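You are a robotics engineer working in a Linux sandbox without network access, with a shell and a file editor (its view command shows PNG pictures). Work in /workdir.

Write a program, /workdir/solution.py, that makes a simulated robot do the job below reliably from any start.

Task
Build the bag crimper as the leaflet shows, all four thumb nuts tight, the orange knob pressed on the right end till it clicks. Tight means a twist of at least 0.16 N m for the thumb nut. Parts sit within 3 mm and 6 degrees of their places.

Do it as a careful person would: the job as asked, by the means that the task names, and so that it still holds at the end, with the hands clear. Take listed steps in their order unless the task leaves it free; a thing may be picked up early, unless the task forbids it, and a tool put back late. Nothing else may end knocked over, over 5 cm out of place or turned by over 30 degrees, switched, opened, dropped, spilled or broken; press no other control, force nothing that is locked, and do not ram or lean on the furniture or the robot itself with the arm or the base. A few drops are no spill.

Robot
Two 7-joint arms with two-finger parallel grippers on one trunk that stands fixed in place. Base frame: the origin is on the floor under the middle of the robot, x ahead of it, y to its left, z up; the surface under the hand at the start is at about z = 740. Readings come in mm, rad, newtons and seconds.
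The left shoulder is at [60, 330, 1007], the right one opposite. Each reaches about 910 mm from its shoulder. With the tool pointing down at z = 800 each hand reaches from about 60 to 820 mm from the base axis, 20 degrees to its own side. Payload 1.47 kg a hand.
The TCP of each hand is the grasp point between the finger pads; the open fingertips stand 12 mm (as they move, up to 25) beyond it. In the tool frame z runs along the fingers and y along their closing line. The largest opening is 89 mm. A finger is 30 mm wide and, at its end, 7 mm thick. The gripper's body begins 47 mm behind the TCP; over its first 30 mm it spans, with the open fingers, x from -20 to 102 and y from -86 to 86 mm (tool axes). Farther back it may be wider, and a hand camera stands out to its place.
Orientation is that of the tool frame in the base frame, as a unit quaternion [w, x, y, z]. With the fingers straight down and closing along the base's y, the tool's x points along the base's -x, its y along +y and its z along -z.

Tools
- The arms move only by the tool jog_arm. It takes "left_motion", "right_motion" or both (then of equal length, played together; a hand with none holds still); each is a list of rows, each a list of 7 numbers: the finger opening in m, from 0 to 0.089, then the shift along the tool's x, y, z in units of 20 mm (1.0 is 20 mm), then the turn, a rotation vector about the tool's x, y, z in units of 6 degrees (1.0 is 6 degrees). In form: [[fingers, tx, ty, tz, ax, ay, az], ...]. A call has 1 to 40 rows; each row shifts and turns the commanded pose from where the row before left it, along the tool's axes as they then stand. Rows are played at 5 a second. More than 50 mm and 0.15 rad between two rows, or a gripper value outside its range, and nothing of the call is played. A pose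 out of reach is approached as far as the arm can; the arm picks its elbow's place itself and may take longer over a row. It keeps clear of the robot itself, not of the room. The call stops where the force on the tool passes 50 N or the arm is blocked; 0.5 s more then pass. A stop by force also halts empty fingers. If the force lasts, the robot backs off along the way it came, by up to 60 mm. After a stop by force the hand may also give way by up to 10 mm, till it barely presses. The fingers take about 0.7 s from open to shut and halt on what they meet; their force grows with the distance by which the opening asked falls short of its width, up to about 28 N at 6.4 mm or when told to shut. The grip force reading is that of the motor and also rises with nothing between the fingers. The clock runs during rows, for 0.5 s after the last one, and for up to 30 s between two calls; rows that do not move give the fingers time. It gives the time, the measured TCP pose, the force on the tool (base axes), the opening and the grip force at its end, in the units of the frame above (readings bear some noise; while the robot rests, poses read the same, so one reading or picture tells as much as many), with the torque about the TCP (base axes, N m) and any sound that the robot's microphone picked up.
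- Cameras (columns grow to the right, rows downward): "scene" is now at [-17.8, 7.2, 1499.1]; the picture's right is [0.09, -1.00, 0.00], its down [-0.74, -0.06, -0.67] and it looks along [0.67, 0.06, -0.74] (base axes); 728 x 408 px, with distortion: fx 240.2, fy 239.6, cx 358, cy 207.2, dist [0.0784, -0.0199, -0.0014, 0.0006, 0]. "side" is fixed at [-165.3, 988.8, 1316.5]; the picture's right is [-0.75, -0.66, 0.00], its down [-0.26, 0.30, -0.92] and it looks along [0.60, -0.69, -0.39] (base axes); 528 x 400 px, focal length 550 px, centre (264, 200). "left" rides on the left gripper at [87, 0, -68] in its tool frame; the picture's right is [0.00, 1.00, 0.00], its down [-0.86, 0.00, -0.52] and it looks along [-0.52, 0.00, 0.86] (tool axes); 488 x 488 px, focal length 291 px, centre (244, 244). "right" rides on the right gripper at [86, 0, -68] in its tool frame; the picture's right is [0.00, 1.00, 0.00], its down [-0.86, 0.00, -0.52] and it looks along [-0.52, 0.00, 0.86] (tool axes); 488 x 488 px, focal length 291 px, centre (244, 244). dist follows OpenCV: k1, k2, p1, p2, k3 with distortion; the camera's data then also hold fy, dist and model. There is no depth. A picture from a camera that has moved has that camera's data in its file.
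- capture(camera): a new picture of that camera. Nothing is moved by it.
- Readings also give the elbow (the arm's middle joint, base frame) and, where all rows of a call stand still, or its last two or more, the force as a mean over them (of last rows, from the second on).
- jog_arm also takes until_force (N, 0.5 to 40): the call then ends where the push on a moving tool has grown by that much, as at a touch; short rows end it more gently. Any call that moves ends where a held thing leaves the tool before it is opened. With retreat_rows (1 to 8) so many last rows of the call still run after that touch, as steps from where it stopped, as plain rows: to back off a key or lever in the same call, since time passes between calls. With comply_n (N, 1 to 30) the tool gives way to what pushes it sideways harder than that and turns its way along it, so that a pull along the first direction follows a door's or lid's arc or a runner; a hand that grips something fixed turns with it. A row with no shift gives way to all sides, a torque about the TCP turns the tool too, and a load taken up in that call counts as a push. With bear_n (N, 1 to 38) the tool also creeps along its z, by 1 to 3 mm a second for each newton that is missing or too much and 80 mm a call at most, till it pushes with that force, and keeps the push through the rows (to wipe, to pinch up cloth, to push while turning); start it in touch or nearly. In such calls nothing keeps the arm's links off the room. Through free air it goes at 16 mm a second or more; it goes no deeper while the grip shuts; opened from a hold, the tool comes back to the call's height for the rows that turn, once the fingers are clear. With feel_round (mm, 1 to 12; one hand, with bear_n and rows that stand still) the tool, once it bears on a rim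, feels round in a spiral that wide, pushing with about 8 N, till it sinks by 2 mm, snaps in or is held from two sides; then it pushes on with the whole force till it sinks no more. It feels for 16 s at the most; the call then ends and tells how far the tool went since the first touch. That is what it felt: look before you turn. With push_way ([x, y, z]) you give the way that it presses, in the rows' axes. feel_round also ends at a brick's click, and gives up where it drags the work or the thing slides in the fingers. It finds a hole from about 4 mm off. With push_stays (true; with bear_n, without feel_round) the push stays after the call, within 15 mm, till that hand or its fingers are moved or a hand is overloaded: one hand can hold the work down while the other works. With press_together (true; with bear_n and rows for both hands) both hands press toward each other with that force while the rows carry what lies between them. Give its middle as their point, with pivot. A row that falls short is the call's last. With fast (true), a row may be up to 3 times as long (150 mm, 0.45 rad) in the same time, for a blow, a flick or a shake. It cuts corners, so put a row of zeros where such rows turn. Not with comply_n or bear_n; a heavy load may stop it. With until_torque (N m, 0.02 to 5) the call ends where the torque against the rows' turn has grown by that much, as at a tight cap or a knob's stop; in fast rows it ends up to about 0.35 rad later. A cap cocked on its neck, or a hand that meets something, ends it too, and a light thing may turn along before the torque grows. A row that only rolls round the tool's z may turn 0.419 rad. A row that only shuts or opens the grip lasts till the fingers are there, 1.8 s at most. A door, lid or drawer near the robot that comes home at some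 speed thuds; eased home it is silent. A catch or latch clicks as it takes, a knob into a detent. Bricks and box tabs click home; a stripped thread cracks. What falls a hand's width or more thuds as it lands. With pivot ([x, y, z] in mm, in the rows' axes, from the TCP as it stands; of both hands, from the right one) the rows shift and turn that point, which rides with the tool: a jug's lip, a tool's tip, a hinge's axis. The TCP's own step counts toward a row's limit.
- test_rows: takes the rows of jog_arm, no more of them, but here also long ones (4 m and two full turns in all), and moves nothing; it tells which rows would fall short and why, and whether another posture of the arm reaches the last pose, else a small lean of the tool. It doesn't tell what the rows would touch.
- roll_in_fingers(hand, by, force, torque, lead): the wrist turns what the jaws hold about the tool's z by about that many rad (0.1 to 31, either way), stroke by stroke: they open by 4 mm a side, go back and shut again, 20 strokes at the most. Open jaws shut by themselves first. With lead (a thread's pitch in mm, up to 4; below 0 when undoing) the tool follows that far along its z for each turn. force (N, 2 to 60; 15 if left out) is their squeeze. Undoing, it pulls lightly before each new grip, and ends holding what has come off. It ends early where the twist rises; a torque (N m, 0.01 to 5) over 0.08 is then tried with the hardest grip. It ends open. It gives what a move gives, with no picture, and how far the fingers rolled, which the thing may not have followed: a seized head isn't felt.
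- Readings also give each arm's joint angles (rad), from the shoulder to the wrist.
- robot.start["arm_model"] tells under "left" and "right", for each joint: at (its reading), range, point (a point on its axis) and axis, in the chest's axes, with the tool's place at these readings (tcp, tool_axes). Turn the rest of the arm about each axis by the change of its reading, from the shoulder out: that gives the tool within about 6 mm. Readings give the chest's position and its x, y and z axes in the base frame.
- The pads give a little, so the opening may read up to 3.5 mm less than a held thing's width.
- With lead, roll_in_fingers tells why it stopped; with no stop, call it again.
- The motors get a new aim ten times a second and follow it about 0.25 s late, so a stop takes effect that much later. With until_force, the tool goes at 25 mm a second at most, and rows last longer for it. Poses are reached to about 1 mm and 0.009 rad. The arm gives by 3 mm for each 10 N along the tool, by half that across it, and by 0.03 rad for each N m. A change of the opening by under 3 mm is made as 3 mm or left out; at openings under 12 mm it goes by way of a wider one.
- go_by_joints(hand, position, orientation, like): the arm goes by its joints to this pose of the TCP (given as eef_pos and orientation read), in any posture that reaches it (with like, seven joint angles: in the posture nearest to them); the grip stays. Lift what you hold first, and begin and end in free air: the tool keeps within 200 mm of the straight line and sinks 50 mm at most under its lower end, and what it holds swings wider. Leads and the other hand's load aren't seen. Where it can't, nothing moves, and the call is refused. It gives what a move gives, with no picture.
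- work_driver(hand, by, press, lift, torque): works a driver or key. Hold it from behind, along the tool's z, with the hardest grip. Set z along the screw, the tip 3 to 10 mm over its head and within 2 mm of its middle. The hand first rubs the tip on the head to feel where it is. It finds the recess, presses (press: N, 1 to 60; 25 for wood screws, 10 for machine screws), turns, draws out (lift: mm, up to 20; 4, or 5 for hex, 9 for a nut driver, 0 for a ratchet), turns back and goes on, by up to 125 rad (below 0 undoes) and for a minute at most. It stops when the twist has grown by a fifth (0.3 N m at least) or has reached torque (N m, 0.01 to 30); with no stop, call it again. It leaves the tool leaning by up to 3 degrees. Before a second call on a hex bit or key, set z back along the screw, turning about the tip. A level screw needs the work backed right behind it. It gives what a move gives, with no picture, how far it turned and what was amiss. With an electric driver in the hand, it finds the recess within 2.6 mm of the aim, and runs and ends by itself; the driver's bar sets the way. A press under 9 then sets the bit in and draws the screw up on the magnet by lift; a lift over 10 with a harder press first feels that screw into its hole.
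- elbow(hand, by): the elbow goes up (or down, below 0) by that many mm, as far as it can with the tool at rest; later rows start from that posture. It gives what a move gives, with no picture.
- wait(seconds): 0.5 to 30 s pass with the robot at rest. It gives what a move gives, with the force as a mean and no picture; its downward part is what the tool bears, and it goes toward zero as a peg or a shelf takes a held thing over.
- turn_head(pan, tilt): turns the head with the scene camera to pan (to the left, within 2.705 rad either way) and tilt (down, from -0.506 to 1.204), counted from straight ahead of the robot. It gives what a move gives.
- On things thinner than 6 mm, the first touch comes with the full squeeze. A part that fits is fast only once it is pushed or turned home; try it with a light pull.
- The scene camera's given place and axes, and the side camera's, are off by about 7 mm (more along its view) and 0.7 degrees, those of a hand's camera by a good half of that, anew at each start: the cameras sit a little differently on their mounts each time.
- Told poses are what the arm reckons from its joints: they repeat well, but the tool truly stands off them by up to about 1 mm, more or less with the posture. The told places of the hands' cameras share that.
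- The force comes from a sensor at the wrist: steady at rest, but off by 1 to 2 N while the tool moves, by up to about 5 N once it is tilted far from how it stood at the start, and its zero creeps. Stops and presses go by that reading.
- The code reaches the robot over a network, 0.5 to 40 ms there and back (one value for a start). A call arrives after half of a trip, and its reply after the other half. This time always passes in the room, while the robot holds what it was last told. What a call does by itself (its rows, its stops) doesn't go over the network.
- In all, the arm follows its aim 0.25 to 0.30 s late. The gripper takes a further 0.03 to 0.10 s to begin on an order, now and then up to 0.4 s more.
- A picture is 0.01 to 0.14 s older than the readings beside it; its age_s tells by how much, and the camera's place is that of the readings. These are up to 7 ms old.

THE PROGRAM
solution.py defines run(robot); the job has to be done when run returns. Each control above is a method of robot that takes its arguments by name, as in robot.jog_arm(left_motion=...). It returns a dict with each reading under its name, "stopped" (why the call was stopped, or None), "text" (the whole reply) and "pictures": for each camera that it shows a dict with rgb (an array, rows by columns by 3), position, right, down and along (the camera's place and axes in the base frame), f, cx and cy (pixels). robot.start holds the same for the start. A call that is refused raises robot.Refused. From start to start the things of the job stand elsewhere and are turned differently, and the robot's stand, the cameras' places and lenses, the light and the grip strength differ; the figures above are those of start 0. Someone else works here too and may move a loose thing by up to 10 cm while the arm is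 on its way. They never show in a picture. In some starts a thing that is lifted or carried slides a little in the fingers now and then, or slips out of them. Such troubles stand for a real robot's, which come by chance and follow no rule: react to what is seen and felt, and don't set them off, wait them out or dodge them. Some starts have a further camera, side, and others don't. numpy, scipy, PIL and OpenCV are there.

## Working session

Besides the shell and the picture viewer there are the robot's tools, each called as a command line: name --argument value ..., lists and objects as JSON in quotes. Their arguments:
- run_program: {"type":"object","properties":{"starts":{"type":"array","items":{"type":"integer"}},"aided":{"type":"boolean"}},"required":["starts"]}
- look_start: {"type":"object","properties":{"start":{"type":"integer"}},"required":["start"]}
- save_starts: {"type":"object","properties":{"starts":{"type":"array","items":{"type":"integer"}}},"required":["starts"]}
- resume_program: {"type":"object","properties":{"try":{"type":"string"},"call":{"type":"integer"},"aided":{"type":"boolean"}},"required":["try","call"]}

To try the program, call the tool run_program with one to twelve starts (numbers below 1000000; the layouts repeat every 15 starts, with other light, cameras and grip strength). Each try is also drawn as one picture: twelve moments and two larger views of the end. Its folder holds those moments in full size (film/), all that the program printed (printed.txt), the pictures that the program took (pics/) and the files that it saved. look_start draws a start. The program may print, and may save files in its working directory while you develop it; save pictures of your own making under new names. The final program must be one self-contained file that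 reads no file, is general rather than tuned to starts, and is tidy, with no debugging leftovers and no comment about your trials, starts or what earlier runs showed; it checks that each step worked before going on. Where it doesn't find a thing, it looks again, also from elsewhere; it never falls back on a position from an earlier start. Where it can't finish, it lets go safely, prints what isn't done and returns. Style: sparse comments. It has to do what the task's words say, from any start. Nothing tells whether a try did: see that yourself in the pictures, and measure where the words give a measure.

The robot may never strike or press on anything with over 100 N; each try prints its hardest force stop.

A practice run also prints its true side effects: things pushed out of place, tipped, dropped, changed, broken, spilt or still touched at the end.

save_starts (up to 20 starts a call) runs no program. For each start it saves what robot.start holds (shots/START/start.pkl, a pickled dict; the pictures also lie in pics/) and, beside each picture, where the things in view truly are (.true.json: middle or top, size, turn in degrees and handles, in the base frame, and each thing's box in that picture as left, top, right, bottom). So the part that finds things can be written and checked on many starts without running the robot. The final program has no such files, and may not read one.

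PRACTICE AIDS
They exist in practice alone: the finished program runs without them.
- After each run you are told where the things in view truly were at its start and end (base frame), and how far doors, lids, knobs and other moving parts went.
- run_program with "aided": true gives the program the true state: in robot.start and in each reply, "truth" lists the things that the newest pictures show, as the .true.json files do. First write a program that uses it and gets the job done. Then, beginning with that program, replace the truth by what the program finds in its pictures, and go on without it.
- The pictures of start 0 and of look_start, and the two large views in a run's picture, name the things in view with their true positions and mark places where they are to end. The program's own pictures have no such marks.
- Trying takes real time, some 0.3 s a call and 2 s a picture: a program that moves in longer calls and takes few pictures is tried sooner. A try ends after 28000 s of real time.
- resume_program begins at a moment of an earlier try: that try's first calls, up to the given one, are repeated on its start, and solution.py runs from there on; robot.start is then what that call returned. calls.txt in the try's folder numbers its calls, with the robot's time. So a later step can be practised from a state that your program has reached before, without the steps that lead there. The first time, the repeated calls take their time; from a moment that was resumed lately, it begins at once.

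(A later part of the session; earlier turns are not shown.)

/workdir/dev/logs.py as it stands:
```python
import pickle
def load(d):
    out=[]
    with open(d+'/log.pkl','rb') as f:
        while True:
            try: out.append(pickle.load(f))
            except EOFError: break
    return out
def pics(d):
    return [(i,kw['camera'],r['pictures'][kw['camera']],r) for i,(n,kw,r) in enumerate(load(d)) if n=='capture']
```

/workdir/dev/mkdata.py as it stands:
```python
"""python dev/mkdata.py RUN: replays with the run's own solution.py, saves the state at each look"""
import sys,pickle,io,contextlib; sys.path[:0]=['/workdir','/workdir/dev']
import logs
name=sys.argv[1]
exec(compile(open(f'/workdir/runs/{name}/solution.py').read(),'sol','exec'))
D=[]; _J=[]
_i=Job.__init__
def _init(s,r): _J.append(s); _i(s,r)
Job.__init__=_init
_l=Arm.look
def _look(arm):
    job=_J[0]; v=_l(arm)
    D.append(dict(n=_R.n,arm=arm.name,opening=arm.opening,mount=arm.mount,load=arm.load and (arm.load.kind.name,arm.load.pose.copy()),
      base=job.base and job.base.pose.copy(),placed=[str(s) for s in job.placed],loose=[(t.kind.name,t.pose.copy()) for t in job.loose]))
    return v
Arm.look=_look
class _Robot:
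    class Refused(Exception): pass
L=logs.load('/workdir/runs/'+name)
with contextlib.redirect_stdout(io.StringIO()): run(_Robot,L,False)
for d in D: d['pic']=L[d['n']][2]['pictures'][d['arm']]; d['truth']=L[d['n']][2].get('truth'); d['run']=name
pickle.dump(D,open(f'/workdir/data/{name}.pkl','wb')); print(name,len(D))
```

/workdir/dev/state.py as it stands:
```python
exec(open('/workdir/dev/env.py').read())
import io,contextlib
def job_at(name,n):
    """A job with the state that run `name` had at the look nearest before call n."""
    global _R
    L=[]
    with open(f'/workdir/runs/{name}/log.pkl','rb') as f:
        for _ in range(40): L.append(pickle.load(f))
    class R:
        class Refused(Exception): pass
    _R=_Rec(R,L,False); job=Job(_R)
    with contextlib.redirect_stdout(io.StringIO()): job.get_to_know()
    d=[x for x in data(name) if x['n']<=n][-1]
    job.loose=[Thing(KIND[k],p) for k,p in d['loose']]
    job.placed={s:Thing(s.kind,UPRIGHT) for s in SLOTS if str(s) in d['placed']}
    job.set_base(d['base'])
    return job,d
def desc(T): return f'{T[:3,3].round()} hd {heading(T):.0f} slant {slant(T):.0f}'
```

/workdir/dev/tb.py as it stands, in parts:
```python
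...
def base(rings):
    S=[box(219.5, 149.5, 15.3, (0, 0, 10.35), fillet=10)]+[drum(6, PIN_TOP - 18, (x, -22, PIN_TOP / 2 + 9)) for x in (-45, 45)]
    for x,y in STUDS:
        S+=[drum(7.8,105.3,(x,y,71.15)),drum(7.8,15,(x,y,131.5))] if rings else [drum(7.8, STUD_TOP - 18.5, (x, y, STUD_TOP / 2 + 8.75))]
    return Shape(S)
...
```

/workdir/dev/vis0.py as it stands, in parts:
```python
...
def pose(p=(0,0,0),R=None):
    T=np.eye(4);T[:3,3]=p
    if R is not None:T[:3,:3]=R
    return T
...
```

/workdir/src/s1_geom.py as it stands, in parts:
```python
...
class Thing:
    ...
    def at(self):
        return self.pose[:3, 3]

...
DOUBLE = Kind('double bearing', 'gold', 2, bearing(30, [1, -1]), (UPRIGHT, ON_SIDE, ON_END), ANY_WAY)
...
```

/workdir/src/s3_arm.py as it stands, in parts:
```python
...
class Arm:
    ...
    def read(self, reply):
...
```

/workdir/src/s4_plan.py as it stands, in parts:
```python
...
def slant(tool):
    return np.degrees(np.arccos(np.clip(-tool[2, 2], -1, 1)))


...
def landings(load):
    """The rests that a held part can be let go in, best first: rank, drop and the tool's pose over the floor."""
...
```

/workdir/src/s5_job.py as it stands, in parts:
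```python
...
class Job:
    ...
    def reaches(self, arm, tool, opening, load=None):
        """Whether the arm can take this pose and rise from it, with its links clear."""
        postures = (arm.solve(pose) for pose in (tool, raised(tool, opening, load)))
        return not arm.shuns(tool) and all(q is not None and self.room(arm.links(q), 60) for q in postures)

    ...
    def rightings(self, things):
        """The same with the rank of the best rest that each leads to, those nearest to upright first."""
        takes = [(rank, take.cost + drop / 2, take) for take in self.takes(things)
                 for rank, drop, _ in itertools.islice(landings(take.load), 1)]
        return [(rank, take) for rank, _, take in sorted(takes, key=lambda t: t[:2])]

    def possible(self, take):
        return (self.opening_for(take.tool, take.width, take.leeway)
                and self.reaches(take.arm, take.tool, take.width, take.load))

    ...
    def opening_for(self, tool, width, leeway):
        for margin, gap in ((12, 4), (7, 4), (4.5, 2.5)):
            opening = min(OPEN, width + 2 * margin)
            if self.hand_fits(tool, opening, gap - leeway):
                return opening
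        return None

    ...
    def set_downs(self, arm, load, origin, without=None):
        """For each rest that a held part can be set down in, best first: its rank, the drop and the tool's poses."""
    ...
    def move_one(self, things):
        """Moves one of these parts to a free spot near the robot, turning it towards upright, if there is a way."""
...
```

```bash
cd /workdir && cat dev/fake.py dev/t30.py; sed -n '/^\[242\]/,/^\[290\]/p' runs/020_start45/dev.txt | cut -c1-170; sed -n '/^\[468\]/,/^\[492\]/p' runs/020_start45/dev.txt | cut -c1-170
```

```text
exec(open('/workdir/dev/state.py').read())
def fake_take(s,take):
    _print('TAKE',take.arm.name,take.thing.kind.name,desc(take.tool),take.width,s.opening_for(take.tool,take.width,take.leeway))
    s.loose.remove(take.thing); take.arm.load=take.load; take.arm.pose=take.tool; return True
def fake_down(s,arm):
    t=time.time(); T=s.landing(arm); th=Thing(arm.load.kind,T@arm.load.pose); th.pose[2,3]-=apply(th.pose,th.kind.corners)[:,2].min()-TABLE
    _print('DOWN',desc(T),th.pose[2,:3].round(),round(time.time()-t,1)); s.loose.append(th); arm.load=None
Job.take=fake_take; Job.set_down=fake_down
exec(open('/workdir/dev/fake.py').read())
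job,d=job_at('019_start32',591)
t=time.time(); _print(job.move_one([t for t in job.loose if t.kind is NUT and t.at[2]>765]),time.time()-t)
job,d=job_at('018_start19',9999)
t=time.time(); _print(job.move_one([t for t in job.loose if t.kind is LOWER]),time.time()-t)
job,d=job_at('018_start22',456)
slot=[s for s in SLOTS if s not in job.placed][0]; t=time.time(); arm=job.fetch(slot); _print(arm.name,time.time()-t)
job,d=job_at('019_start32',661)
job.tumbled={NUT}; job.slot=SLOTS[-2]
V=[view_of(x) for x in data('019_start32') if 648<=x['n']<=663]
t=time.time(); job.notice(V); _print([(t.kind.name,t.at.round()) for t in job.loose],time.time()-t)
[242]    found double bearing [398. -53. 749.] 162 [-0.  1.  0.] 0.82
[244]  take right double bearing [393. -49. 749.] slant 0 open 54.0 load [ 0.  -0.  18.7]
[249]    load 0.21 0.98 change [ 6.3 -0.2 -9.2] [-0.  14.7 -0.4] open 30.0
[249]  set down double bearing [342. -43. 759.] [-0.  1.  0.] slant 15
[257]  take left double bearing [342. -40. 749.] slant 30 open 89 load [ 9.8 -0.  13.1]
[262]    load 0.94 0.94 change [0.9 0.  0.1] [ 0.  -0.4 -0.1] open 75.9
[262]  set down double bearing [342. -43. 749.] [-0.  1.  0.] slant 30
[265]    stop stopped in row 8 (left hand): the force on the tool changed by as much [-0.5  0.9 -2.7] [-0.2  0.1 -2.1]
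[269]  take left double bearing [342. -41. 749.] slant 30 open 89 load [ 9.8 -0.  13.1]
[274]    load 0.95 0.95 change [ 1.3  0.  -0.3] [ 0.  -0.2 -0.1] open 75.9
[274]  set down double bearing [342. -43. 749.] [-0.  1. -0.] slant 30
[277]    stop stopped in row 8 (left hand): the force on the tool changed by as much [-0.1  0.6 -2.9] [ 0.5  0.1 -1.6]
[281]  take left double bearing [341. -41. 749.] slant 30 open 89 load [ 9.8 -0.  13.1]
[286]    load 0.97 0.97 change [ 1.2 -0.   0. ] [ 0.  -0.2 -0.2] open 75.9
[286]  set down double bearing [342. -43. 749.] [-0.  1.  0.] slant 30
[289]    stop stopped in row 8 (left hand): the force on the tool changed by as much [-0.2  0.4 -2.6] [-0.8  0.1 -1.8]
[293]  take left double bearing [342. -41. 749.] slant 30 open 89 load [ 9.8 -0.  13.1]
[298]    load 0.94 0.94 change [ 1.5  0.1 -0.8] [ 0.  -0.5 -0.1] open 75.9
[298]  set down double bearing [342. -43. 749.] [-0.  1.  0.] slant 30
[301]    stop stopped in row 8 (left hand): the force on the tool changed by as much [ 0.1  0.7 -2.4] [-0.2  0.4 -1.8]
[305]  take left double bearing [342. -42. 749.] slant 30 open 89 load [ 9.8 -0.  13.1]
[310]    load 0.92 0.92 change [ 1.7  0.1 -0.5] [ 0.  -0.5 -0.1] open 75.9
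[310]  set down double bearing [342. -43. 749.] [-0.  1.  0.] slant 30
[313]    stop stopped in row 8 (left hand): the force on the tool changed by as much [-0.2  0.4 -2.9] [ 0.1  0.1 -1.9]
[315] the double bearing could not be picked up
[318] SLOT double bearing at 85, 22
[320]  take left double bearing [342. -41. 749.] slant 30 open 89 load [ 9.8  0.  13.1]
[325]    load 0.97 0.97 change [ 1.1  0.  -0.8] [ 0.  -0.2 -0.2] open 75.9
[325]  set down double bearing [342. -43. 749.] [-0.  1.  0.] slant 30
[328]    stop stopped in row 8 (left hand): the force on the tool changed by as much [-0.2  0.6 -3.1] [ 0.1  0.6 -1.8]
[332]  take left double bearing [341. -41. 749.] slant 30 open 89 load [ 9.8 -0.  13.1]
[337]    load 0.94 0.94 change [ 1.1  0.  -0.7] [ 0.  -0.4 -0.1] open 75.9
[337]  set down double bearing [342. -43. 749.] [-0.  1.  0.] slant 30
[340]    stop stopped in row 8 (left hand): the force on the tool changed by as much [-0.1  1.  -2.9] [ 0.5 -0.1 -1.8]
[344]  take left double bearing [341. -42. 749.] slant 30 open 89 load [ 9.8 -0.  13.1]
[349]    load 0.94 0.94 change [1.4 0.  0.1] [ 0.  -0.2 -0.1] open 75.9
[349]  set down double bearing [342. -43. 749.] [-0.  1.  0.] slant 30
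[352]    stop stopped in row 8 (left hand): the force on the tool changed by as much [ 0.1  1.  -2.7] [ 0.1  0.2 -1.9]
[356]  take left double bearing [342. -41. 749.] slant 30 open 89 load [ 9.8 -0.  13.1]
[361]    load 0.97 0.97 change [ 1.  -0.  -0.2] [ 0.  -0.3 -0.1] open 75.9
[361]  set down double bearing [342. -43. 749.] [-0.  1.  0.] slant 30
[364]    stop stopped in row 8 (left hand): the force on the tool changed by as much [ 0.1  0.7 -2.9] [ 0.5 -0.1 -1.6]
[368]  take left double bearing [341. -41. 749.] slant 30 open 89 load [ 9.8 -0.  13.1]
[373]    load 0.94 0.94 change [ 0.9  0.  -0.4] [ 0.  -0.4 -0. ] open 75.9
[373]  set down double bearing [342. -43. 749.] [ 0.  1. -0.] slant 30
[376]    stop stopped in row 8 (left hand): the force on the tool changed by as much [-0.4  1.1 -2.6] [-0.3  0.2 -1.7]
[380]  take left double bearing [342. -41. 749.] slant 30 open 89 load [ 9.8 -0.  13.1]
[385]    load 0.94 0.94 change [ 1.7  0.1 -0.3] [ 0.  -0.2 -0.1] open 75.9
[385]  set down double bearing [342. -43. 749.] [0. 1. 0.] slant 30
[388]    stop stopped in row 8 (left hand): the force on the tool changed by as much [-0.1  0.3 -2.8] [ 0.4  0.4 -1.8]
[390] the double bearing could not be picked up
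[393] SLOT double bearing at 85, 22
[395]  take left double bearing [341. -42. 749.] slant 30 open 89 load [ 9.8  0.  13.1]
[400]    load 0.92 0.92 change [ 1.8  0.1 -0.2] [ 0.  -0.3 -0.1] open 75.9
[400]  set down double bearing [342. -43. 749.] [-0.  1.  0.] slant 30
[403]    stop stopped in row 8 (left hand): the force on the tool changed by as much [-0.3  0.5 -2.9] [ 0.3  0.  -1.8]
[407]  take left double bearing [341. -41. 749.] slant 30 open 89 load [ 9.8 -0.  13.1]
[412]    load 0.93 0.93 change [1.  0.  0.1] [ 0.  -0.4 -0.1] open 75.9
[412]  set down double bearing [342. -43. 749.] [ 0.  1. -0.] slant 30
[415]    stop stopped in row 8 (left hand): the force on the tool changed by as much [-0.2  0.7 -2.6] [ 0.4 -0.1 -2.2]
[419]  take left double bearing [341. -41. 749.] slant 30 open 89 load [ 9.8 -0.  13.1]
[424]    load 0.94 0.94 change [ 1.4  0.1 -1. ] [ 0.  -0.5 -0. ] open 75.9
[424]  set down double bearing [342. -43. 749.] [-0.  1.  0.] slant 30
[427]    stop stopped in row 7 (left hand): the force on the tool changed by as much [-0.1  0.7 -3.1] [ 0.3 -0.2 -4.3]
[431]  take left double bearing [341. -41. 749.] slant 30 open 89 load [ 9.8  0.  13.1]
[436]    load 0.95 0.95 change [ 1.4  0.1 -0.7] [ 0.  -0.3 -0.1] open 75.9
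[436]  set down double bearing [342. -43. 749.] [0. 1. 0.] slant 30
[439]    stop stopped in row 8 (left hand): the force on the tool changed by as much [ 0.1  0.7 -2.7] [ 0.   0.4 -1.7]
[443]  take left double bearing [342. -42. 749.] slant 30 open 89 load [ 9.8 -0.  13.1]
[448]    load 0.93 0.93 change [ 0.9  0.  -0.4] [ 0.  -0.2 -0.1] open 75.9
[448]  set down double bearing [342. -43. 749.] [-0.  1. -0.] slant 30
[451]    stop stopped in row 8 (left hand): the force on the tool changed by as much [ 0.2  0.7 -3.1] [ 0.5  0.5 -2. ]
[455]  take left double bearing [341. -42. 749.] slant 30 open 89 load [ 9.8 -0.  13.1]
[460]    load 0.95 0.95 change [ 1.3  0.  -0.3] [ 0.  -0.5 -0.1] open 75.9
[460]  set down double bearing [342. -43. 749.] [-0.  1.  0.] slant 29
[463]    stop stopped in row 8 (left hand): the force on the tool changed by as much [ 0.   0.6 -2.8] [-0.5 -0.1 -1.8]
[465] the double bearing could not be picked up
[468] SLOT double bearing at 85, 22
[470]  take left double bearing [342. -41. 749.] slant 30 open 89 load [ 9.8 -0.  13.1]
[474]    SLIP jog_arm [341. -40. 859.] 0.0 stopped in row 8 (left hand): the held thing left the tool; the commanded pose is now the measured one
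[474] the double bearing slipped out
[478]    found double bearing [331. -24. 749.] 33 [ 0.  1. -0.] 0.92
[478] SLOT double bearing at 85, 22
[481]  take right double bearing [331. -26. 749.] slant 60 open 89 load [-10.5   0.   13.5]
[486]    load 0.83 0.83 change [-0.8 -0.   0.3] [-0.  -0.7  0.1] open 75.9
[486]  set down double bearing [342. -43. 758.] [-0.  0.  1.] slant 29
[489]    stop stopped in row 8 (right hand): the force on the tool changed by as muc [-1.  -0.3 -1.5] [-0.5  0.2 -0.2]
[493]  take right double bearing [343. -43. 755.] slant 0 open 42.0 load [ 0.  0. 20.]
[499]    load 0.98 0.98 change [ 0.4 -0.   0.6] [-0.  -0.1 -0.1] open 18.2
[499]    base fit 0.9 748 [511.3 -42.9 739.6] [-0.08 -0.02] -97.6
[501]    load 0.95 0.95 change [ 0.  0. -0.] [-0. -0.  0.] open 18.2
[501]    base fit 0.89 532 [511.4 -42.5 739.6] [-0.07  0.05] -97.64
[501]    off [ 0.4  0.2 -0.4] [-0.2 -0.2 -0.1] drop 12
[502]    stop stopped in row 16 (right hand): the force on the tool changed by as mu [-0.2  0.3 -1.2] [-0.7  0.6 -5.2]
[502]    caught at 75.8 of 92.0
[503]    felt [-0.9  0.4] 10.0 [-0.1  0.6 -1.2] t: 870.0 | the right tool went since the first touch: [-1.2, 0.3, -65.7] | stopped in row 2 (right hand): it sank and bear
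[503]    down [-0.1  0.6 -1.2] 10.0
[506]    base fit 0.93 831 [512.  -42.6 739.7] [-0.07  0.12] -97.44
[506]    seated 0.98 97 [ 0.  0. -0.]
[506] SLOT pink roller at 0, 22
[508]  take right pink roller [ 698. -344.  764.] slant 0 open 53.5 load [-0.   0.  14.7]
[514]    load 0.9 0.9 change [ 1.  -0.  -0.1] [-0.   0.2 -0. ] open 28.7
[514]    base fit 0.8 287 [512.1 -42.5 740.1] [0.08 0.08] -97.69
[516]    load 0.85 0.85 change [0. 0. 0.] [-0. -0. -0.] open 28.7
[516]    base fit 0.74 262 [511.6 -42.8 739.3] [-0.13  0.21] -97.57
[516]    off [-0.   0.3 -0.8] [-0.4 -0.1  0.4] drop 0
[517]    stop stopped in row 15 (right hand): the force on the tool changed by as mu [-0.6  0.3 -2. ] [ 0.4 -0.3 -4.5]
[517]    down [-0.6  0.3 -2. ] 1.5
[518]    load 0.86 0.86 change [-0.  -0.  -0.5] [-0.  -0.4 -0. ] open 28.7
[518]    base fit 0.69 205 [511.5 -42.2 739.4] [ 0.06 -0.26] -97.69
[518]    roller off 0.0
[521]    base fit 0.86 706 [512.  -42.6 739.9] [-0.01 -0.08] -97.59
[521]    seated 0.85 161 [-0.1  0.1  0.8]
[521] SLOT bearing cover at -85, 22
[524]  take left bearing cover [545. 425. 749.] slant 0 open 42.0 load [-0.  0. 19.]
[530]    load 0.94 0.94 change [0.8 0.  1.1] [ 0.  -0.9 -0. ] open 18.2
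[530]    base fit 0.85 756 [510.2 -41.7 739.1] [0.24 0.27] -97.55
[532]    load 0.93 0.93 change [ 0.2  0.  -0. ] [-0.   0.2  0. ] open 18.2
[532]    base fit 0.91 494 [510.5 -41.3 739.3] [0.25 0.11] -97.68
[532]    off [ 0.3 -0.2  0.4] [ 0.1 -0.  -0.3] drop 14
[533]    stop stopped in row 16 (left hand): the force on the tool changed by as muc [-0.2  0.6  0. ] [-0.4 -0.1 -4.7]
[533]    caught at 45.5 of 62.0
[534]    felt [-0.4  0.8] 10.1 [-2.5 -2.2  8.5] t: 935.6 | the left tool went since the first touch: [-1.3, 1.0, -0.6]
[534]    down [-2.5 -2.2  8.5] 10.1
[537]    base fit 0.84 836 [509.5 -41.1 738.9] [0.22 0.39] -97.43
[537]    seated 0.98 80 [0.  0.2 0.2]
[537] SLOT bearing cover at 85, 22
[539]  take left bearing cover [652. 406. 749.] slant 0 open 42.0 load [-0. -0. 19.]
[545]    load 1.0 1.0 change [-0.  -0.   1.1] [ 0.  -0.5 -0.1] open 18.2
[545]    base fit 0.85 791 [509.9 -41.2 740. ] [0.23 0.24] -97.19
[547]    load 0.99 0.99 change [-0.1 -0.   0.2] [-0.  -0.2 -0. ] open 18.2
[547]    base fit 0.88 532 [510.5 -41.1 740.3] [0.18 0.28] -97.23
[547]    off [ 0.5 -0.7  0.7] [-0.1 -0.3  0.1] drop 14
[548]    stop stopped in row 9 (left hand): the force on the tool changed by as much [-0.1  0.3  0.2] [ -0.2  -0.1 -20.8]
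[548]    caught at 61.0 of 62.0
[549]    felt [-1.6 -0.9] 9.8 [ 0.   0.5 -0.1] t: 962.9 | the left tool went since the first touch: [-2.2, -0.8, -51.3] | stopped in row 2 (left hand): it sank and bears 
[549]    down [ 0.   0.5 -0.1] 9.8
[552]    base fit 0.87 886 [510.2 -41.2 739.8] [0.26 0.19] -97.2
[552]    seated 0.99 71 [ 0. -0.  0.]
[552] SLOT feed block at 0, -22
[555]  take right feed block [312.  66. 762.] slant 0 open 64.0 load [ 0.   0.  25.9]
[560]    DROP feed block at 0, -22 [-16. -56. 211.]
[561] the feed block was let go for practice
[564]    found feed block [459. -19. 781.] 84 [0. 0. 1.] 0.92
[564] SLOT feed block at 0, -22
[566]  take right feed block [459. -19. 780.] slant 0 open 64.0 load [ 0.   0.  25.9]
[571]    load 1.0 1.0 change [ 0.2 -0.   3.1] [-0.  -0.  -0.1] open 39.6
[571]  set down feed block [322.  77. 762.] [-0.  0.  1.] slant 0
[574]    stop stopped in row 8 (right hand): the force on the tool changed by as muc [-0.5  0.4 -0.2] [-0.2 -0.2 -1.9]
[578]  take right feed block [323.  77. 762.] slant 0 open 64.0 load [ 0.   0.  25.9]
[584]    load 0.99 0.99 change [ 0.3 -0.   3.8] [-0.   0.  -0.1] open 39.6
[584]    base fit 0.8 417 [511.9 -42.8 738.7] [-0.24 -0.2 ] -97.26
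[586]    load 1.0 1.0 change [-0.  -0.   0.2] [-0.  -0.1 -0. ] open 39.6
[586]    base fit 0.78 241 [511.3 -42.1 740.1] [-0.08  0.02] -97.23
[586]    off [-0.  -0.3  1.4] [0.4 0.4 0. ] drop 6
[587]    down [-0.5  0.4  0.7] 6.5
[590]    base fit 0.74 900 [512.1 -41.7 741. ] [0.12 0.19] -97.24
[590]    seated 1.0 82 [ 0.2 -0.9  0. ]
[590] SLOT spring sleeve at -85, 50
[593]  take left spring sleeve [488. 307. 750.] slant 0 open 41.7 load [ 0.   0.  18.2]
[599]    load 0.79 0.79 change [0.6 0.  1.2] [ 0.   0.4 -0. ] open 17.5
[599]    base fit 0.87 766 [510.2 -40.7 739.6] [0.32 0.36] -97.43
[601]    load 0.81 0.81 change [-0.2 -0.   0.2] [ 0.   0.5 -0. ] open 17.5
[601]    base fit 0.87 549 [510.2 -40.8 738.6] [0.27 0.15] -97.46
[601]    off [ 0.3  1.4 -0.3] [ 0.5  0.2 -0.1] drop 0
[602]    stop stopped in row 9 (left hand): the force on the tool changed by as much [-0.3  0.6 -0.3] [ -0.6   0.  -20.5]
[602]    caught at 43.3 of 43.75
[603]    felt [-1.8  0.8] -0.7 [-0.2  0.6  0.9] t: 1050.4 | the left tool went since the first touch: [-3.0, 1.3, -44.1] | stopped in row 2 (left hand): it sank and bears
[603]    down [-0.2  0.6  0.9] -0.7
[606]    base fit 0.9 779 [510.1 -40.6 739. ] [0.37 0.33] -97.42
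[606]    seated 0.82 40 [ 0.2 -0.5  0.6]
[606] SLOT spring sleeve at -85, -6
[608]  take left spring sleeve [646.  98. 750.] slant 0 open 41.7 load [ 0.   0.  18.2]
[614]    load 0.85 0.85 change [ 0.4 -0.   1.2] [-0.   0.4  0. ] open 17.5
[614]    base fit 0.81 781 [510.6 -41.2 739.2] [0.28 0.05] -97.3
[616]    load 0.78 0.78 change [-0.3 -0.   0.3] [-0.   0.4  0. ] open 17.5
[616]    base fit 0.78 673 [511.  -41.5 740.1] [0.19 0.14] -97.32
[616]    off [-0.  -0.6  1.1] [0.4 0.4 0.4] drop 0
[617]    stop stopped in row 10 (left hand): the force on the tool changed by as muc [-0.1  0.6  0. ] [ -0.7   0.1 -19.5]
[617]    caught at 42.0 of 43.75
[618]    felt [-1.5  1.3] -2.2 [-0.2  0.5  0.7] t: 1073.8 | the left tool went since the first touch: [-2.0, 2.0, -44.0] | stopped in row 2 (left hand): it sank and bears
< truncated lines 201-436 >
...block at 0, -22 [-16. -56. 211.]
[561] the feed block was let go for practice
[564]    found feed block [459. -19. 781.] 84 [0. 0. 1.] 0.92
[564] SLOT feed block at 0, -22
[566]  take right feed block [459. -19. 780.] slant 0 open 64.0 load [ 0.   0.  25.9]
[571]    load 1.0 1.0 change [ 0.2 -0.   3.1] [-0.  -0.  -0.1] open 39.6
[571]  set down feed block [322.  77. 762.] [-0.  0.  1.] slant 0
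[574]    stop stopped in row 8 (right hand): the force on the tool changed by as muc [-0.5  0.4 -0.2] [-0.2 -0.2 -1.9]
[578]  take right feed block [323.  77. 762.] slant 0 open 64.0 load [ 0.   0.  25.9]
[584]    load 0.99 0.99 change [ 0.3 -0.   3.8] [-0.   0.  -0.1] open 39.6
[584]    base fit 0.8 417 [511.9 -42.8 738.7] [-0.24 -0.2 ] -97.26
[586]    load 1.0 1.0 change [-0.  -0.   0.2] [-0.  -0.1 -0. ] open 39.6
[586]    base fit 0.78 241 [511.3 -42.1 740.1] [-0.08  0.02] -97.23
[586]    off [-0.  -0.3  1.4] [0.4 0.4 0. ] drop 6
[587]    down [-0.5  0.4  0.7] 6.5
[590]    base fit 0.74 900 [512.1 -41.7 741. ] [0.12 0.19] -97.24
[590]    seated 1.0 82 [ 0.2 -0.9  0. ]
[590] SLOT spring sleeve at -85, 50
[593]  take left spring sleeve [488. 307. 750.] slant 0 open 41.7 load [ 0.   0.  18.2]
[599]    load 0.79 0.79 change [0.6 0.  1.2] [ 0.   0.4 -0. ] open 17.5
[599]    base fit 0.87 766 [510.2 -40.7 739.6] [0.32 0.36] -97.43
[601]    load 0.81 0.81 change [-0.2 -0.   0.2] [ 0.   0.5 -0. ] open 17.5
[601]    base fit 0.87 549 [510.2 -40.8 738.6] [0.27 0.15] -97.46
[601]    off [ 0.3  1.4 -0.3] [ 0.5  0.2 -0.1] drop 0
[602]    stop stopped in row 9 (left hand): the force on the tool changed by as much [-0.3  0.6 -0.3] [ -0.6   0.  -20.5]
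[602]    caught at 43.3 of 43.75
[603]    felt [-1.8  0.8] -0.7 [-0.2  0.6  0.9] t: 1050.4 | the left tool went since the first touch: [-3.0, 1.3, -44.1] | stopped in row 2 (left hand): it sank and bears
[603]    down [-0.2  0.6  0.9] -0.7
[606]    base fit 0.9 779 [510.1 -40.6 739. ] [0.37 0.33] -97.42
[606]    seated 0.82 40 [ 0.2 -0.5  0.6]
[606] SLOT spring sleeve at -85, -6
[608]  take left spring sleeve [646.  98. 750.] slant 0 open 41.7 load [ 0.   0.  18.2]
[614]    load 0.85 0.85 change [ 0.4 -0.   1.2] [-0.   0.4  0. ] open 17.5
[614]    base fit 0.81 781 [510.6 -41.2 739.2] [0.28 0.05] -97.3
[616]    load 0.78 0.78 change [-0.3 -0.   0.3] [-0.   0.4  0. ] open 17.5
[616]    base fit 0.78 673 [511.  -41.5 740.1] [0.19 0.14] -97.32
[616]    off [-0.  -0.6  1.1] [0.4 0.4 0.4] drop 0
[617]    stop stopped in row 10 (left hand): the force on the tool changed by as muc [-0.1  0.6  0. ] [ -0.7   0.1 -19.5]
[617]    caught at 42.0 of 43.75
[618]    felt [-1.5  1.3] -2.2 [-0.2  0.5  0.7] t: 1073.8 | the left tool went since the first touch: [-2.0, 2.0, -44.0] | stopped in row 2 (left hand): it sank and bears
[618]    down [-0.2  0.5  0.7] -2.2
[621]    base fit 0.8 792 [510.9 -40.7 738.8] [0.26 0.06] -97.3
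[621]    seated 0.91 44 [-0.1  0.1  0.9]
[621] SLOT spring sleeve at 85, 50
[623]  take left spring sleeve [679. 149. 750.] slant 0 open 41.7 load [ 0.  -0.  18.2]
[629]    load 0.78 0.78 change [ 0.3 -0.   1. ] [-0.   0.2  0. ] open 17.5
[629]    base fit 0.91 1038 [510.4 -40.5 739.9] [0.35 0.02] -97.28
[631]    load 0.79 0.79 change [-0.2 -0.   0.1] [ 0.   0.6 -0. ] open 17.5
[631]    base fit 0.89 866 [510.7 -40.9 739.9] [ 0.33 -0.01] -97.29
[631]    off [ 1.5 -0.   0.8] [ 0.3  0.4 -0. ] drop 0
[634]    stop stopped in row 5 (left hand): the force on the tool changed by as much [-0.4  0.4  0. ] [ 0.5 -0.3 -3.1]
[634]    down [-0.4  0.4  0. ] -0.6
[637]    base fit 0.88 1072 [510.3 -40.8 740.2] [0.35 0.05] -97.25
[637]    seated 0.93 44 [0.2 0.  0.3]
[637] SLOT spring sleeve at 85, -6
[640]  take right spring sleeve [505. 107. 750.] slant 0 open 41.7 load [ 0.   0.  18.2]
[646]    load 0.94 0.94 change [-0. -0. -0.] [-0.   0.5  0. ] open 17.2
[646]    base fit 0.83 793 [510.9 -42.4 740. ] [-0.18  0.1 ] -97.17
[648]    load 0.94 0.94 change [-0.1 -0.   0.2] [-0.   0.4  0. ] open 17.2
[648]    base fit 0.81 694 [511.1 -42.3 740. ] [-0.19  0.01] -97.13
[648]    off [-0.7  0.1 -0.1] [-0.1  0.6 -0. ] drop 0
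[651]    stop stopped in row 4 (right hand): the force on the tool changed by as muc [-0.7  0.5  1.7] [ 0.5 -0.1 -2.6]
[651]    down [-0.7  0.5  1.7] -0.8
[654]    base fit 0.79 797 [511.3 -42.5 739.8] [-0.26  0.05] -97.14
[654]    seated 0.88 42 [-0.3 -0.3 -0.5]
[654] SLOT bridge at 0, 22
[656]  take right bridge [ 857. -490.  747.] slant 30 open 52.0 load [-11.7   0.   22.3]
[660]    SLIP jog_arm [ 856. -490.  866.] 0.0 stopped in row 8 (right hand): the held thing left the tool; the commanded pose is now the measured one
[660] the bridge slipped out
[664]    found bridge [ 858. -488.  747.] 168 [-0. -0.  1.] 0.93
[664] SLOT bridge at 0, 22
[666]  take right bridge [ 858. -488.  747.] slant 30 open 52.0 load [-11.7   0.   22.3]
[671]    load 0.88 0.88 change [-0.  -0.1  1.2] [-0.  -0.1  0. ] open 28.1
[671]  set down bridge [ 671. -501.  747.] [ 0. -0.  1.] slant 30
[678]  take right bridge [ 670. -501.  747.] slant 0 open 52.0 load [ 0.   0.  20.8]
[684]    load 0.79 0.79 change [ 0.1 -0.1  0.5] [ 0.  -0.3 -0.1] open 28.1
[684]    base fit 1.0 81 [511.4 -41.7 740.4] [-0.   -0.15] -97.04
[686]    load 0.82 0.82 change [-0. -0. -0.] [0. 0. 0.] open 28.1
[686]    base fit 1.0 76 [511.1 -41.8 740.3] [ 0.01 -0.16] -97.03
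[686]    off [-0.2 -0.5  0. ] [ 0.4 -0.2  0.2] drop 0
[688]    stop stopped in row 3 (right hand): the force on the tool changed by as muc [ 0.3 -0.3 -1.7] [-0.1 -0.4 -9.4]
[688]    caught at 4.1 of 24.0
[689]    felt [1.  0.6] -3.4 [-14.   -5.1  10.5] t: 1198.8 | the right tool went since the first touch: [0.8, 0.6, -2.0]
[689]    down [-14.   -5.1  10.5] -3.4
[692]    base fit 0.83 403 [511.5 -42.  739.7] [-0.24  0.2 ] -97.21
[692]    seated 0.94 120 [-0.   0.  -0.2]
[692] SLOT thumb nut at -85, 50
[695]  take left thumb nut [629. 192. 750.] slant 0 open 51.0 load [ 0.   0.  17.3]
[700]    DROP thumb nut at -85, 50 [-47.  66. 196.]
[701] the thumb nut was let go for practice
[704]    found thumb nut [582.  -0. 769.] 0 [ 0. -0.  1.] 0.97
[704] SLOT thumb nut at -85, 50
[706]    base fit 0.85 992 [510.2 -42.5 739.1] [-0.1  0.3] -97.38
[713]  take left thumb nut [583.   1. 769.] slant 15 open 36.0 load [-0.1 -0.  19.8]
[718]    load 0.83 0.83 change [0.9 0.  1. ] [ 0. -0. -0.] open 28.1
[718]  set down thumb nut [555. 137. 750.] [ 0. -0.  1.] slant 15
[721]    stop stopped in row 8 (left hand): the force on the tool changed by as much [-0.1  0.4 -0.2] [-0.4  0.2 -1.4]
[725]  take left thumb nut [554. 137. 750.] slant 0 open 51.0 load [ 0.  -0.  17.3]
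[731]    load 0.85 0.85 change [0.9 0.1 0.8] [ 0.  -0.1  0. ] open 27.7
[731]    base fit 0.88 812 [509.3 -42.1 739.3] [-0.05  0.37] -97.23
[733]    load 0.86 0.86 change [ 0.1 -0.  -0.2] [ 0.  -0.1  0. ] open 27.7
[733]    base fit 0.87 656 [509.6 -42.2 739.8] [-0.02  0.29] -97.21
[733]    off [-0.4 -0.4 -0.3] [ 0.2  0.  -0.1] drop 0
[734]    stop stopped in row 9 (left hand): the force on the tool changed by as much [-0.1  0.3 -0.4] [-0.3  0.  -4.2]
[734]    on stud [  0.2  -0.1 -10.2] [-0.1  0.3 -0.4] [1. 0. 0.] roll 3.9
[735]    turned 3.7 [572.6  36.3 904.6] 27.1 [ 3.7  1.6 -1.7] [ 0.09 -0.05  0.  ]  
[738]    turned 8.7 [572.5  36.5 903.7] 27.1 [3.4 1.8 0. ] [-0.07 -0.13  0.01]  
[741]    turned 13.6 [572.7  36.3 902. ] 27.1 [ 2.4  1.8 -0.5] [ 0.02 -0.07  0.01]  
[744]    turned 18.5 [572.   36.4 900.6] 27.1 [ 1.9  2.  -0.5] [ 0.05 -0.09  0.  ]  
[747]    turned 23.5 [572.8  36.5 899.4] 26.7 [ 1.7  2.4 -0.3] [ 0.01 -0.17 -0.01]  
[750]    turned 28.4 [572.7  36.4 898.3] 26.7 [ 1.2  3.3 -0.5] [ 0.   -0.05  0.  ]  
[753]    turned 33.3 [573.1  36.4 898.3] 27.1 [ 3.8  1.7 -0.6] [-0.01 -0.09  0.  ]  
[756]    turned 35.5 [569.9  36.8 900.6] 27.1 [ 0.7  0.7 -0.2] [ 0.04 -0.02 -0.2 ]  the torque grew by the amount 
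[758]    twists [0.23 0.27] -0.01 
[761]    base fit 0.86 724 [509.6 -40.6 738.9] [0.15 0.33] -96.97
[761] SLOT thumb nut at -85, -6
[763]  take left thumb nut [718. 344. 750.] slant 0 open 51.0 load [ 0.  -0.  17.3]
[769]    load 0.93 0.93 change [ 1.1 -0.1  0.9] [-0. -0. -0.] open 27.1
[769]    base fit 0.86 950 [509.8 -42.1 739.4] [0.01 0.27] -97.1
[771]    load 0.92 0.92 change [ 0. -0.  0.] [-0.  -0.1 -0. ] open 27.1
[771]    base fit 0.81 765 [509.9 -41.9 739.7] [0.03 0.28] -97.14
[771]    off [ 0.1 -0.5 -0.5] [ 0.1  0.2 -0. ] drop 0
[772]    stop stopped in row 8 (left hand): the force on the tool changed by as much [-0.2 -0.1 -0.4] [ 0.3  0.1 -3.7]
[772]    on stud [ -0.3  -0.3 -11. ] [-0.2 -0.1 -0.4] [ 1.1 -0.1  0. ] roll 4.0
[773]    turned 3.9 [517.6  43.1 904.8] 27.1 [ 2.8  0.9 -1.4] [-0.01  0.01  0.  ]  
[776]    turned 9.0 [517.2  43.4 903.6] 27.1 [ 1.5  2.3 -0.5] [ 0.02 -0.06  0.  ]  
[779]    turned 14.2 [517.   43.4 902.1] 27.7 [ 1.7  2.9 -0.3] [ 0.02 -0.04  0.  ]  
[782]    turned 19.4 [517.3  43.2 901. ] 28.1 [ 1.3  2.9 -0.6] [-0.01 -0.15 -0.01]  
[785]    turned 24.5 [516.8  43.4 899.3] 27.7 [ 2.1  3.1 -0.9] [-0.05  0.    0.  ]  
[788]    turned 29.7 [516.8  43.1 898. ] 27.1 [ 2.   1.8 -0.7] [-0.05 -0.06  0.  ]  
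[791]    turned 34.9 [516.9  43.3 897.9] 27.1 [ 0.4  1.5 -0.8] [-0.03 -0.01  0.  ]  
[794]    turned 36.2 [514.   42.1 900.3] 27.1 [-1.   0.1 -0.9] [-0.04 -0.08 -0.06] the torque grew by the amount  
[798]    twists [0.08 0.18 0.23 0.27] -0.03 
[801]    base fit 0.84 969 [509.4 -41.6 739.5] [0.18 0.43] -97.01
[801] SLOT thumb nut at 85, 50
[803]  take left thumb nut [853. 338. 750.] slant 30 open 51.0 load [-9.5  0.  19.6]
[808]    load 0.91 0.91 change [ 1.  -0.   1.3] [0.  0.1 0. ] open 27.7
[808]  set down thumb nut [690. 216. 750.] [-0.  0.  1.] slant 30
[815]  take left thumb nut [689. 218. 750.] slant 0 open 51.0 load [ 0.  -0.  17.3]
[820]    DROP thumb nut at 85, 50 [104.  52. 196.]
[821] the thumb nut was let go for practice
[824]    found thumb nut [ 554. -473.  753.] -53 [ 0.  1. -0.] 0.8
[824] SLOT thumb nut at 85, 50
[827]    base fit 0.77 371 [511.1 -42.3 739. ] [-0.16  0.14] -96.98
[835]  take left thumb nut [908. 252. 750.] slant 45 open 51.0 load [-9.4  0.  20.3]
[840]    load 0.83 0.83 change [ 0.9 -0.   1.2] [-0.  -0.1 -0. ] open 27.7
[840]  set down thumb nut [690. 176. 750.] [-0.  0.  1.] slant 45
[843]    stop stopped in row 8 (left hand): the force on the tool changed by as much [-0.4  0.2 -0.5] [-0.4  0.2 -3.1]
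[847]  take left thumb nut [687. 178. 750.] slant 0 open 51.0 load [-0.   0.  17.3]
[853]    load 0.99 0.99 change [ 1.6 -0.   0.9] [-0. -0.  0.] open 26.7
[853]    base fit 0.85 621 [509.5 -41.9 740. ] [-0.06  0.38] -96.94
[855]    load 1.0 1.0 change [ 0.3 -0.  -0.4] [-0.  0.  0.] open 26.7
[855]    base fit 0.85 463 [510.2 -41.5 739.6] [0.02 0.23] -97.01
[855]    off [-1.  -0.7 -0.9] [ 0.1 -0.3 -0.2] drop 0
[856]    stop stopped in row 9 (left hand): the force on the tool changed by as much [-0.4 -0.2 -0.6] [ 0.3  0.4 -3.2]
[856]    on stud [ -0.8  -0.8 -10.9] [-0.4 -0.2 -0.6] [ 2.  -0.1  0. ] roll 4.2
[857]    turned 4.0 [ 553.1 -133.1  903.5] 26.7 [ 3.8 -1.7 -3.8] [-0.03 -0.22  0.01]  
[860]    turned 8.9 [ 552.4 -132.6  902.3] 27.1 [ 2.7 -0.2 -0.8] [ 0.   -0.05 -0.01]  
[863]    turned 13.8 [ 552.  -132.5  901.3] 27.1 [ 1.5  1.9 -1. ] [-0.01 -0.09 -0.01]  
[866]    turned 18.8 [ 552.5 -132.7  899.9] 26.7 [ 1.8  1.2 -0.9] [ 0.02 -0.09 -0.04]  
[869]    turned 23.7 [ 552.5 -132.8  898.8] 26.7 [ 3.  -0.6 -0.8] [-0.01 -0.02  0.01]  
[872]    turned 28.6 [ 552.6 -132.9  897.7] 27.1 [ 3.3 -0.9 -0.7] [-0.01 -0.06  0.01]  
[875]    turned 33.5 [ 552.5 -132.6  897.4] 27.1 [ 2.3 -0.3 -0.8] [-0.03 -0.12  0.  ]  
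[878]    turned 35.4 [ 548.  -132.1  898.9] 27.1 [ 0.2  1.6 -0.8] [ 0.02 -0.09 -0.21]  the torque grew by the amount 
[880]    twists [0.26 0.31] -0.02 
[883]    base fit 0.84 955 [510.2 -40.5 740.9] [0.16 0.3 ] -96.84
[883] SLOT thumb nut at 85, -6
[886]    lost thumb nut [ 554. -473.  753.] 0
[914]    found thumb nut [ 602. -519.  754.] -45 [0. 1. 0.] 0.91
[924]  take right thumb nut [ 602. -519.  753.] slant 60 open 51.0 load [-7.9  0.  17. ]
[929]    load 0.73 0.9 change [-1.9 -0.1  2.4] [ 0.   0.2 -0. ] open 27.1
[929]  set down thumb nut [ 574. -401.  759.] [-0.  0.  1.] slant 30
[934] the thumb nut could not be picked up
[937] SLOT thumb nut at 85, -6
[939]  take right thumb nut [ 578. -402.  750.] slant 0 open 51.0 load [-0.   0.  17.3]
[945]    load 0.95 0.95 change [-0.6 -0.   0.1] [ 0.   0.4 -0. ] open 28.1
[945]    base fit 0.74 541 [510.5 -41.9 740.1] [0.12 0.17] -96.63
[947]    load 0.94 0.94 change [-0.1 -0.   0.1] [ 0.   0.2 -0. ] open 28.1
[947]    base fit 0.64 475 [510.4 -41.8 740.3] [ 0.12 -0.01] -96.51
[947]    off [-1.2  0.1 -0.2] [-0.1 -0.6  0. ] drop 0
[948]    stop stopped in row 9 (right hand): the force on the tool changed by as muc [-0.2  0.5  1. ] [ 0.1 -0.  -4. ]
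[948]    on stud [ -0.1   0.  -10.5] [-0.2  0.5  1. ] [-0.7 -0.1  0. ] roll 4.0
[949]    turned 4.0 [ 494.4 -125.5  904.4] 28.1 [ 1.9  3.9 -0.2] [ 0.06 -0.05  0.03]  
[952]    turned 9.5 [ 493.8 -126.3  903.7] 26.7 [-0.5  1.8  1.2] [ 0.02 -0.06 -0.01]  
[955]    turned 14.9 [ 493.8 -126.1  902.3] 28.1 [-0.3  3.2  0.7] [ 0.02 -0.04  0.03]  
[958]    turned 20.4 [ 493.8 -126.   901. ] 27.1 [-1.1  3.4  3.2] [ 0.03 -0.04  0.03]  
[961]    turned 25.8 [ 493.9 -126.2  899.5] 28.1 [-1.5  0.6  1.8] [ 0.03 -0.03  0.  ]  
[964]    turned 31.3 [ 494.2 -126.1  898.2] 27.1 [-0.7  1.2  0.5] [0.08 0.   0.02]  
[967]    turned 36.7 [ 494.3 -125.5  897.6] 27.7 [0.7 3.7 0.8] [0.06 0.   0.02]  
[970]    turned 37.7 [ 494.7 -125.5  900.3] 27.1 [2.1 0.6 0.5] [-0.01 -0.02 -0.21]  the torque grew by the amount 
[972]    twists [0.3  0.31] 0.0 
[975]    base fit 0.83 759 [510.9 -42.2 739.4] [-0.01  0.23] -97.02
[975] SLOT knob at 120, 22
[977]  take right knob [ 559. -258.  752.] slant 30 open 64.4 load [ 6.5  0.  19. ]
[984]    base fit 0.83 774 [510.7 -42.5 740.1] [-0.02  0.14] -97.12
[989]    load 0.71 0.71 change [ 0.1 -0.1 -0.2] [-0.  -1.7  0. ] open 41.9
[989]    base fit 0.95 264 [511.4 -41.9 739.9] [-0.08 -0.08] -96.94
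[991]    load 0.69 0.69 change [ 0.2 -0.  -0.2] [-0.  -0.3  0. ] open 41.9
[991]    base fit 0.76 484 [510.8 -41.1 739.5] [-0.16  0.01] -96.81
[991]    off [-0.4  1.6 -1.2] [0.2 0.4 0.1] drop 0
[992]    stop stopped in row 12 (right hand): the force on the tool changed by as mu [ 0.9  0.3 -0.3] [ 0.9 11.6 -0.9]
[992]    touch [11.5 -0.4  0.2] [ 0.9  0.3 -0.3] 
[993]    felt [ 0.2 -0.3  0.6] [ 1.  -0.2 -0.6] t: 1798.7 | the right tool went since the first touch: [1.1, 11.3, 1.0] | stopped in row 2 (right hand): it sank and bears
[994]    pressed [0.1 0.2 0.6] [-1.  -4.9  0.4] 
[995]    pressed [0.  0.3 0.5] [ -3.3 -10.5   2. ] 
[996]    pressed [-0.3  0.5  0.4] [ -6.5 -15.8   3.4] 
[997]    pressed [-4.1  0.5 -0.2] [ -6.3 -15.9   1.4] 
[998]    pressed [-8.7  0.3 -0.4] [ -7.2 -16.    2. ] snap
[1007]    base fit 0.8 1192 [511.3 -41.2 739.7] [-0.12 -0.11] -96.98
[1007] The crimper is built.
[1009] END sim 1821.0 real 4980 cpu 162
```

```bash
cd /workdir && (time python dev/mkdata.py 020_start45) 2>&1 | tail -4
```

```text
real	2m32.058s
user	2m29.286s
sys	0m0.897s
```

```bash
cd /workdir && cat > dev/t41.py <<'E'
exec(open('/workdir/dev/fake.py').read())
job,d=job_at('020_start45',269)
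things=[t for t in job.loose if t.kind is DOUBLE]
_print([(desc(t.pose),t.pose[2,:3].round()) for t in things], desc(job.base.pose))
k=0
for rank,take in job.rightings(things):
    if job.possible(take):
        ways=[(r,round(dr,1)) for r,dr,_ in job.set_downs(take.arm,take.load,take.thing.at,take.thing)]
        _print(rank,take.arm.name,desc(take.tool),take.width,take.load.at.round(),[(r,round(dr,1),round(slant(T))) for r,dr,T in landings(take.load)],ways); k+=1
        if k>8: break
_print('rank0 takes')
for rank,take in job.rightings(things):
    if rank==0: _print(take.arm.name,desc(take.tool),take.width,job.opening_for(take.tool,take.width,0),job.reaches(take.arm, take.tool, take.width, take.load))
for i in range(3): job.move_one([t for t in job.loose if t.kind is DOUBLE])
E
python dev/t41.py 2>&1 | cut -c1-200
```

```text
[('[342. -43. 749.] hd -135 slant 90', array([-0.,  1.,  0.]))] [510. -41. 739.] hd -98 slant 180
0 left [340. -41. 765.] hd -45 slant 30 76.0 [10. -0. 13.] [(0, np.float64(10.8), 60), (1, 0, 30)] [(0, np.float64(10.8)), (1, 0)]
0 right [340. -41. 765.] hd -45 slant 30 76.0 [10. -0. 13.] [(0, np.float64(10.8), 60), (1, 0, 30)] [(0, np.float64(10.8)), (1, 0)]
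1 right [342. -43. 768.] hd 45 slant 0 30.0 [ 0.  0. 19.] [(1, 0, 0)] [(1, 0)]
1 left [342. -43. 768.] hd -135 slant 0 30.0 [ 0.  0. 19.] [(1, 0, 0)] [(1, 0)]
1 right [340. -45. 771.] hd 45 slant 15 30.0 [ 9.  0. 20.] [(1, 0, 15)] [(1, 0)]
1 right [344. -40. 771.] hd 45 slant 15 30.0 [-9.  0. 20.] [(1, 0, 15)] [(1, 0)]
1 left [342. -43. 768.] hd 45 slant 0 30.0 [ 0.  0. 19.] [(1, 0, 0)] [(1, 0)]
1 right [335. -50. 768.] hd 45 slant 0 30.0 [10.  0. 19.] [(1, 0, 0)] [(1, 0)]
1 right [349. -36. 768.] hd 45 slant 0 30.0 [-10.   0.  19.] [(1, 0, 0)] [(1, 0)]
rank0 takes
left [337. -38. 765.] hd -45 slant 60 76.0 None False
right [346. -47. 765.] hd 135 slant 60 76.0 None False
right [337. -38. 765.] hd -45 slant 60 76.0 None False
left [346. -47. 765.] hd 135 slant 60 76.0 None False
left [343. -44. 766.] hd -45 slant 45 76.0 None True
right [340. -41. 766.] hd 135 slant 45 76.0 None True
right [343. -44. 766.] hd -45 slant 45 76.0 None True
left [340. -41. 765.] hd -45 slant 30 76.0 89 True
right [343. -44. 765.] hd 135 slant 30 76.0 None True
right [340. -41. 765.] hd -45 slant 30 76.0 89 True
left [340. -41. 766.] hd 135 slant 45 76.0 None True
left [343. -44. 765.] hd 135 slant 30 76.0 None True
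TAKE left double bearing [340. -41. 765.] hd -45 slant 30 76.0 89
DOWN [ 322. -146.  764.] hd -90 slant 60 [ 0.  0. -1.] 0.2
TAKE right double bearing [ 322. -162.  775.] hd -0 slant 0 18.0 42.0
DOWN [ 322. -162.  775.] hd 45 slant 0 [-0.  0. -1.] 0.2
TAKE right double bearing [ 322. -162.  775.] hd 45 slant 0 18.0 42.0
DOWN [ 322. -162.  775.] hd 45 slant 0 [ 0.  0. -1.] 0.2
```

```bash
cd /workdir && F='base fit|   load |   off |turned|seated|down \[|stop stopped|twists|on stud|felt|caught|pressed'; grep -vE "$F" runs/020_start53/dev.txt | awk '/DROP thumb/{p=1} p' | cut -c1-130 | head -48
```

```text
[446]    DROP thumb nut at -85, -6 [-111.  -14.  196.]
[447] the thumb nut was let go for practice
[450] SLOT thumb nut at -85, -6
[459]    found thumb nut [825.  38. 754.] -95 [-0.  1. -0.] 0.93
[459]  take left thumb nut [755. 253. 750.] slant 15 open 51.0 load [-9.2  0.  18.7]
[464]  set down thumb nut [671. 160. 750.] [ 0. -0.  1.] slant 14
[471]  take left thumb nut [670. 160. 750.] slant 0 open 51.0 load [ 0.   0.  17.3]
[509] SLOT thumb nut at 85, 50
[511]  take left thumb nut [801. 420. 750.] slant 15 open 51.0 load [-9.2 -0.  18.7]
[516]  set down thumb nut [710. 320. 750.] [-0. -0.  1.] slant 15
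[523]  take left thumb nut [709. 320. 750.] slant 0 open 51.0 load [ 0.   0.  17.3]
[559] SLOT thumb nut at 85, -6
[559]    stuck thumb nut [825.  38. 754.] [-0.  1. -0.] 1
[565]    stuck thumb nut [823.  47. 754.] [-0.  1. -0.] 2
[565] the thumb nut cannot be reached
[568] SLOT thumb nut at 85, -6
[596]    found thumb nut [564. 104. 753.] -90 [-0.  1.  0.] 0.88
[601]  take left thumb nut [565. 105. 753.] slant 15 open 40.0 load [ 3.6  2.5 17.3]
[606]  set down thumb nut [574. 160. 754.] [0. 1. 0.] slant 1
[617]  take left thumb nut [574. 165. 753.] slant 60 open 51.0 load [-8.  0. 17.]
[622]  set down thumb nut [535. 140. 761.] [-0.  0.  1.] slant 30
[629]  take left thumb nut [536. 140. 750.] slant 0 open 51.0 load [-0.   0.  17.3]
[634]    DROP thumb nut at 85, -6 [127. -26. 196.]
[635] the thumb nut was let go for practice
[638]    found thumb nut [ 547. -266.  750.] 0 [-0. -0.  1.] 0.95
[638] SLOT thumb nut at 85, -6
[648]  take right thumb nut [ 547. -268.  750.] slant 0 open 51.0 load [ 0.  -0.  17.3]
[684] SLOT knob at 120, 22
[686]  take right knob [ 553. -447.  752.] slant 30 open 64.4 load [ 6.5  0.  19. ]
[697]    DROP knob at 120, 22 [127. -11. 207.]
[698] the knob was let go for practice
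[701]    maybe knob [ 503. -176.  770.] 0 [0. 0. 1.] 0.72
[705] SLOT knob at 120, 22
[708]    lost knob [ 503. -176.  770.] 0.54
[735]    found knob [ 496. -183.  760.] 105 [-0.  1.  0.] 0.88
[739]  take right knob [ 503. -175.  752.] slant 45 open 64.4 load [-7.7  0.  19.3]
[754]    touch [5.8 0.7 0. ] [-1.7 -2.6  1. ] 
[771] the knob did not click
[777]  set down knob [342.  -0. 752.] [0. 0. 1.] slant 36
[778]    via middle
[784] SLOT knob at 120, 22
[786]  take right knob [331.  -5. 752.] slant 30 open 64.4 load [ 6.5  0.  19. ]
[801]    touch [12.1 -0.9 -0.6] [-1.5 -2.3  0.9] 
[814] The crimper is built.
[816] END sim 1528.0 real 5188 cpu 142
```

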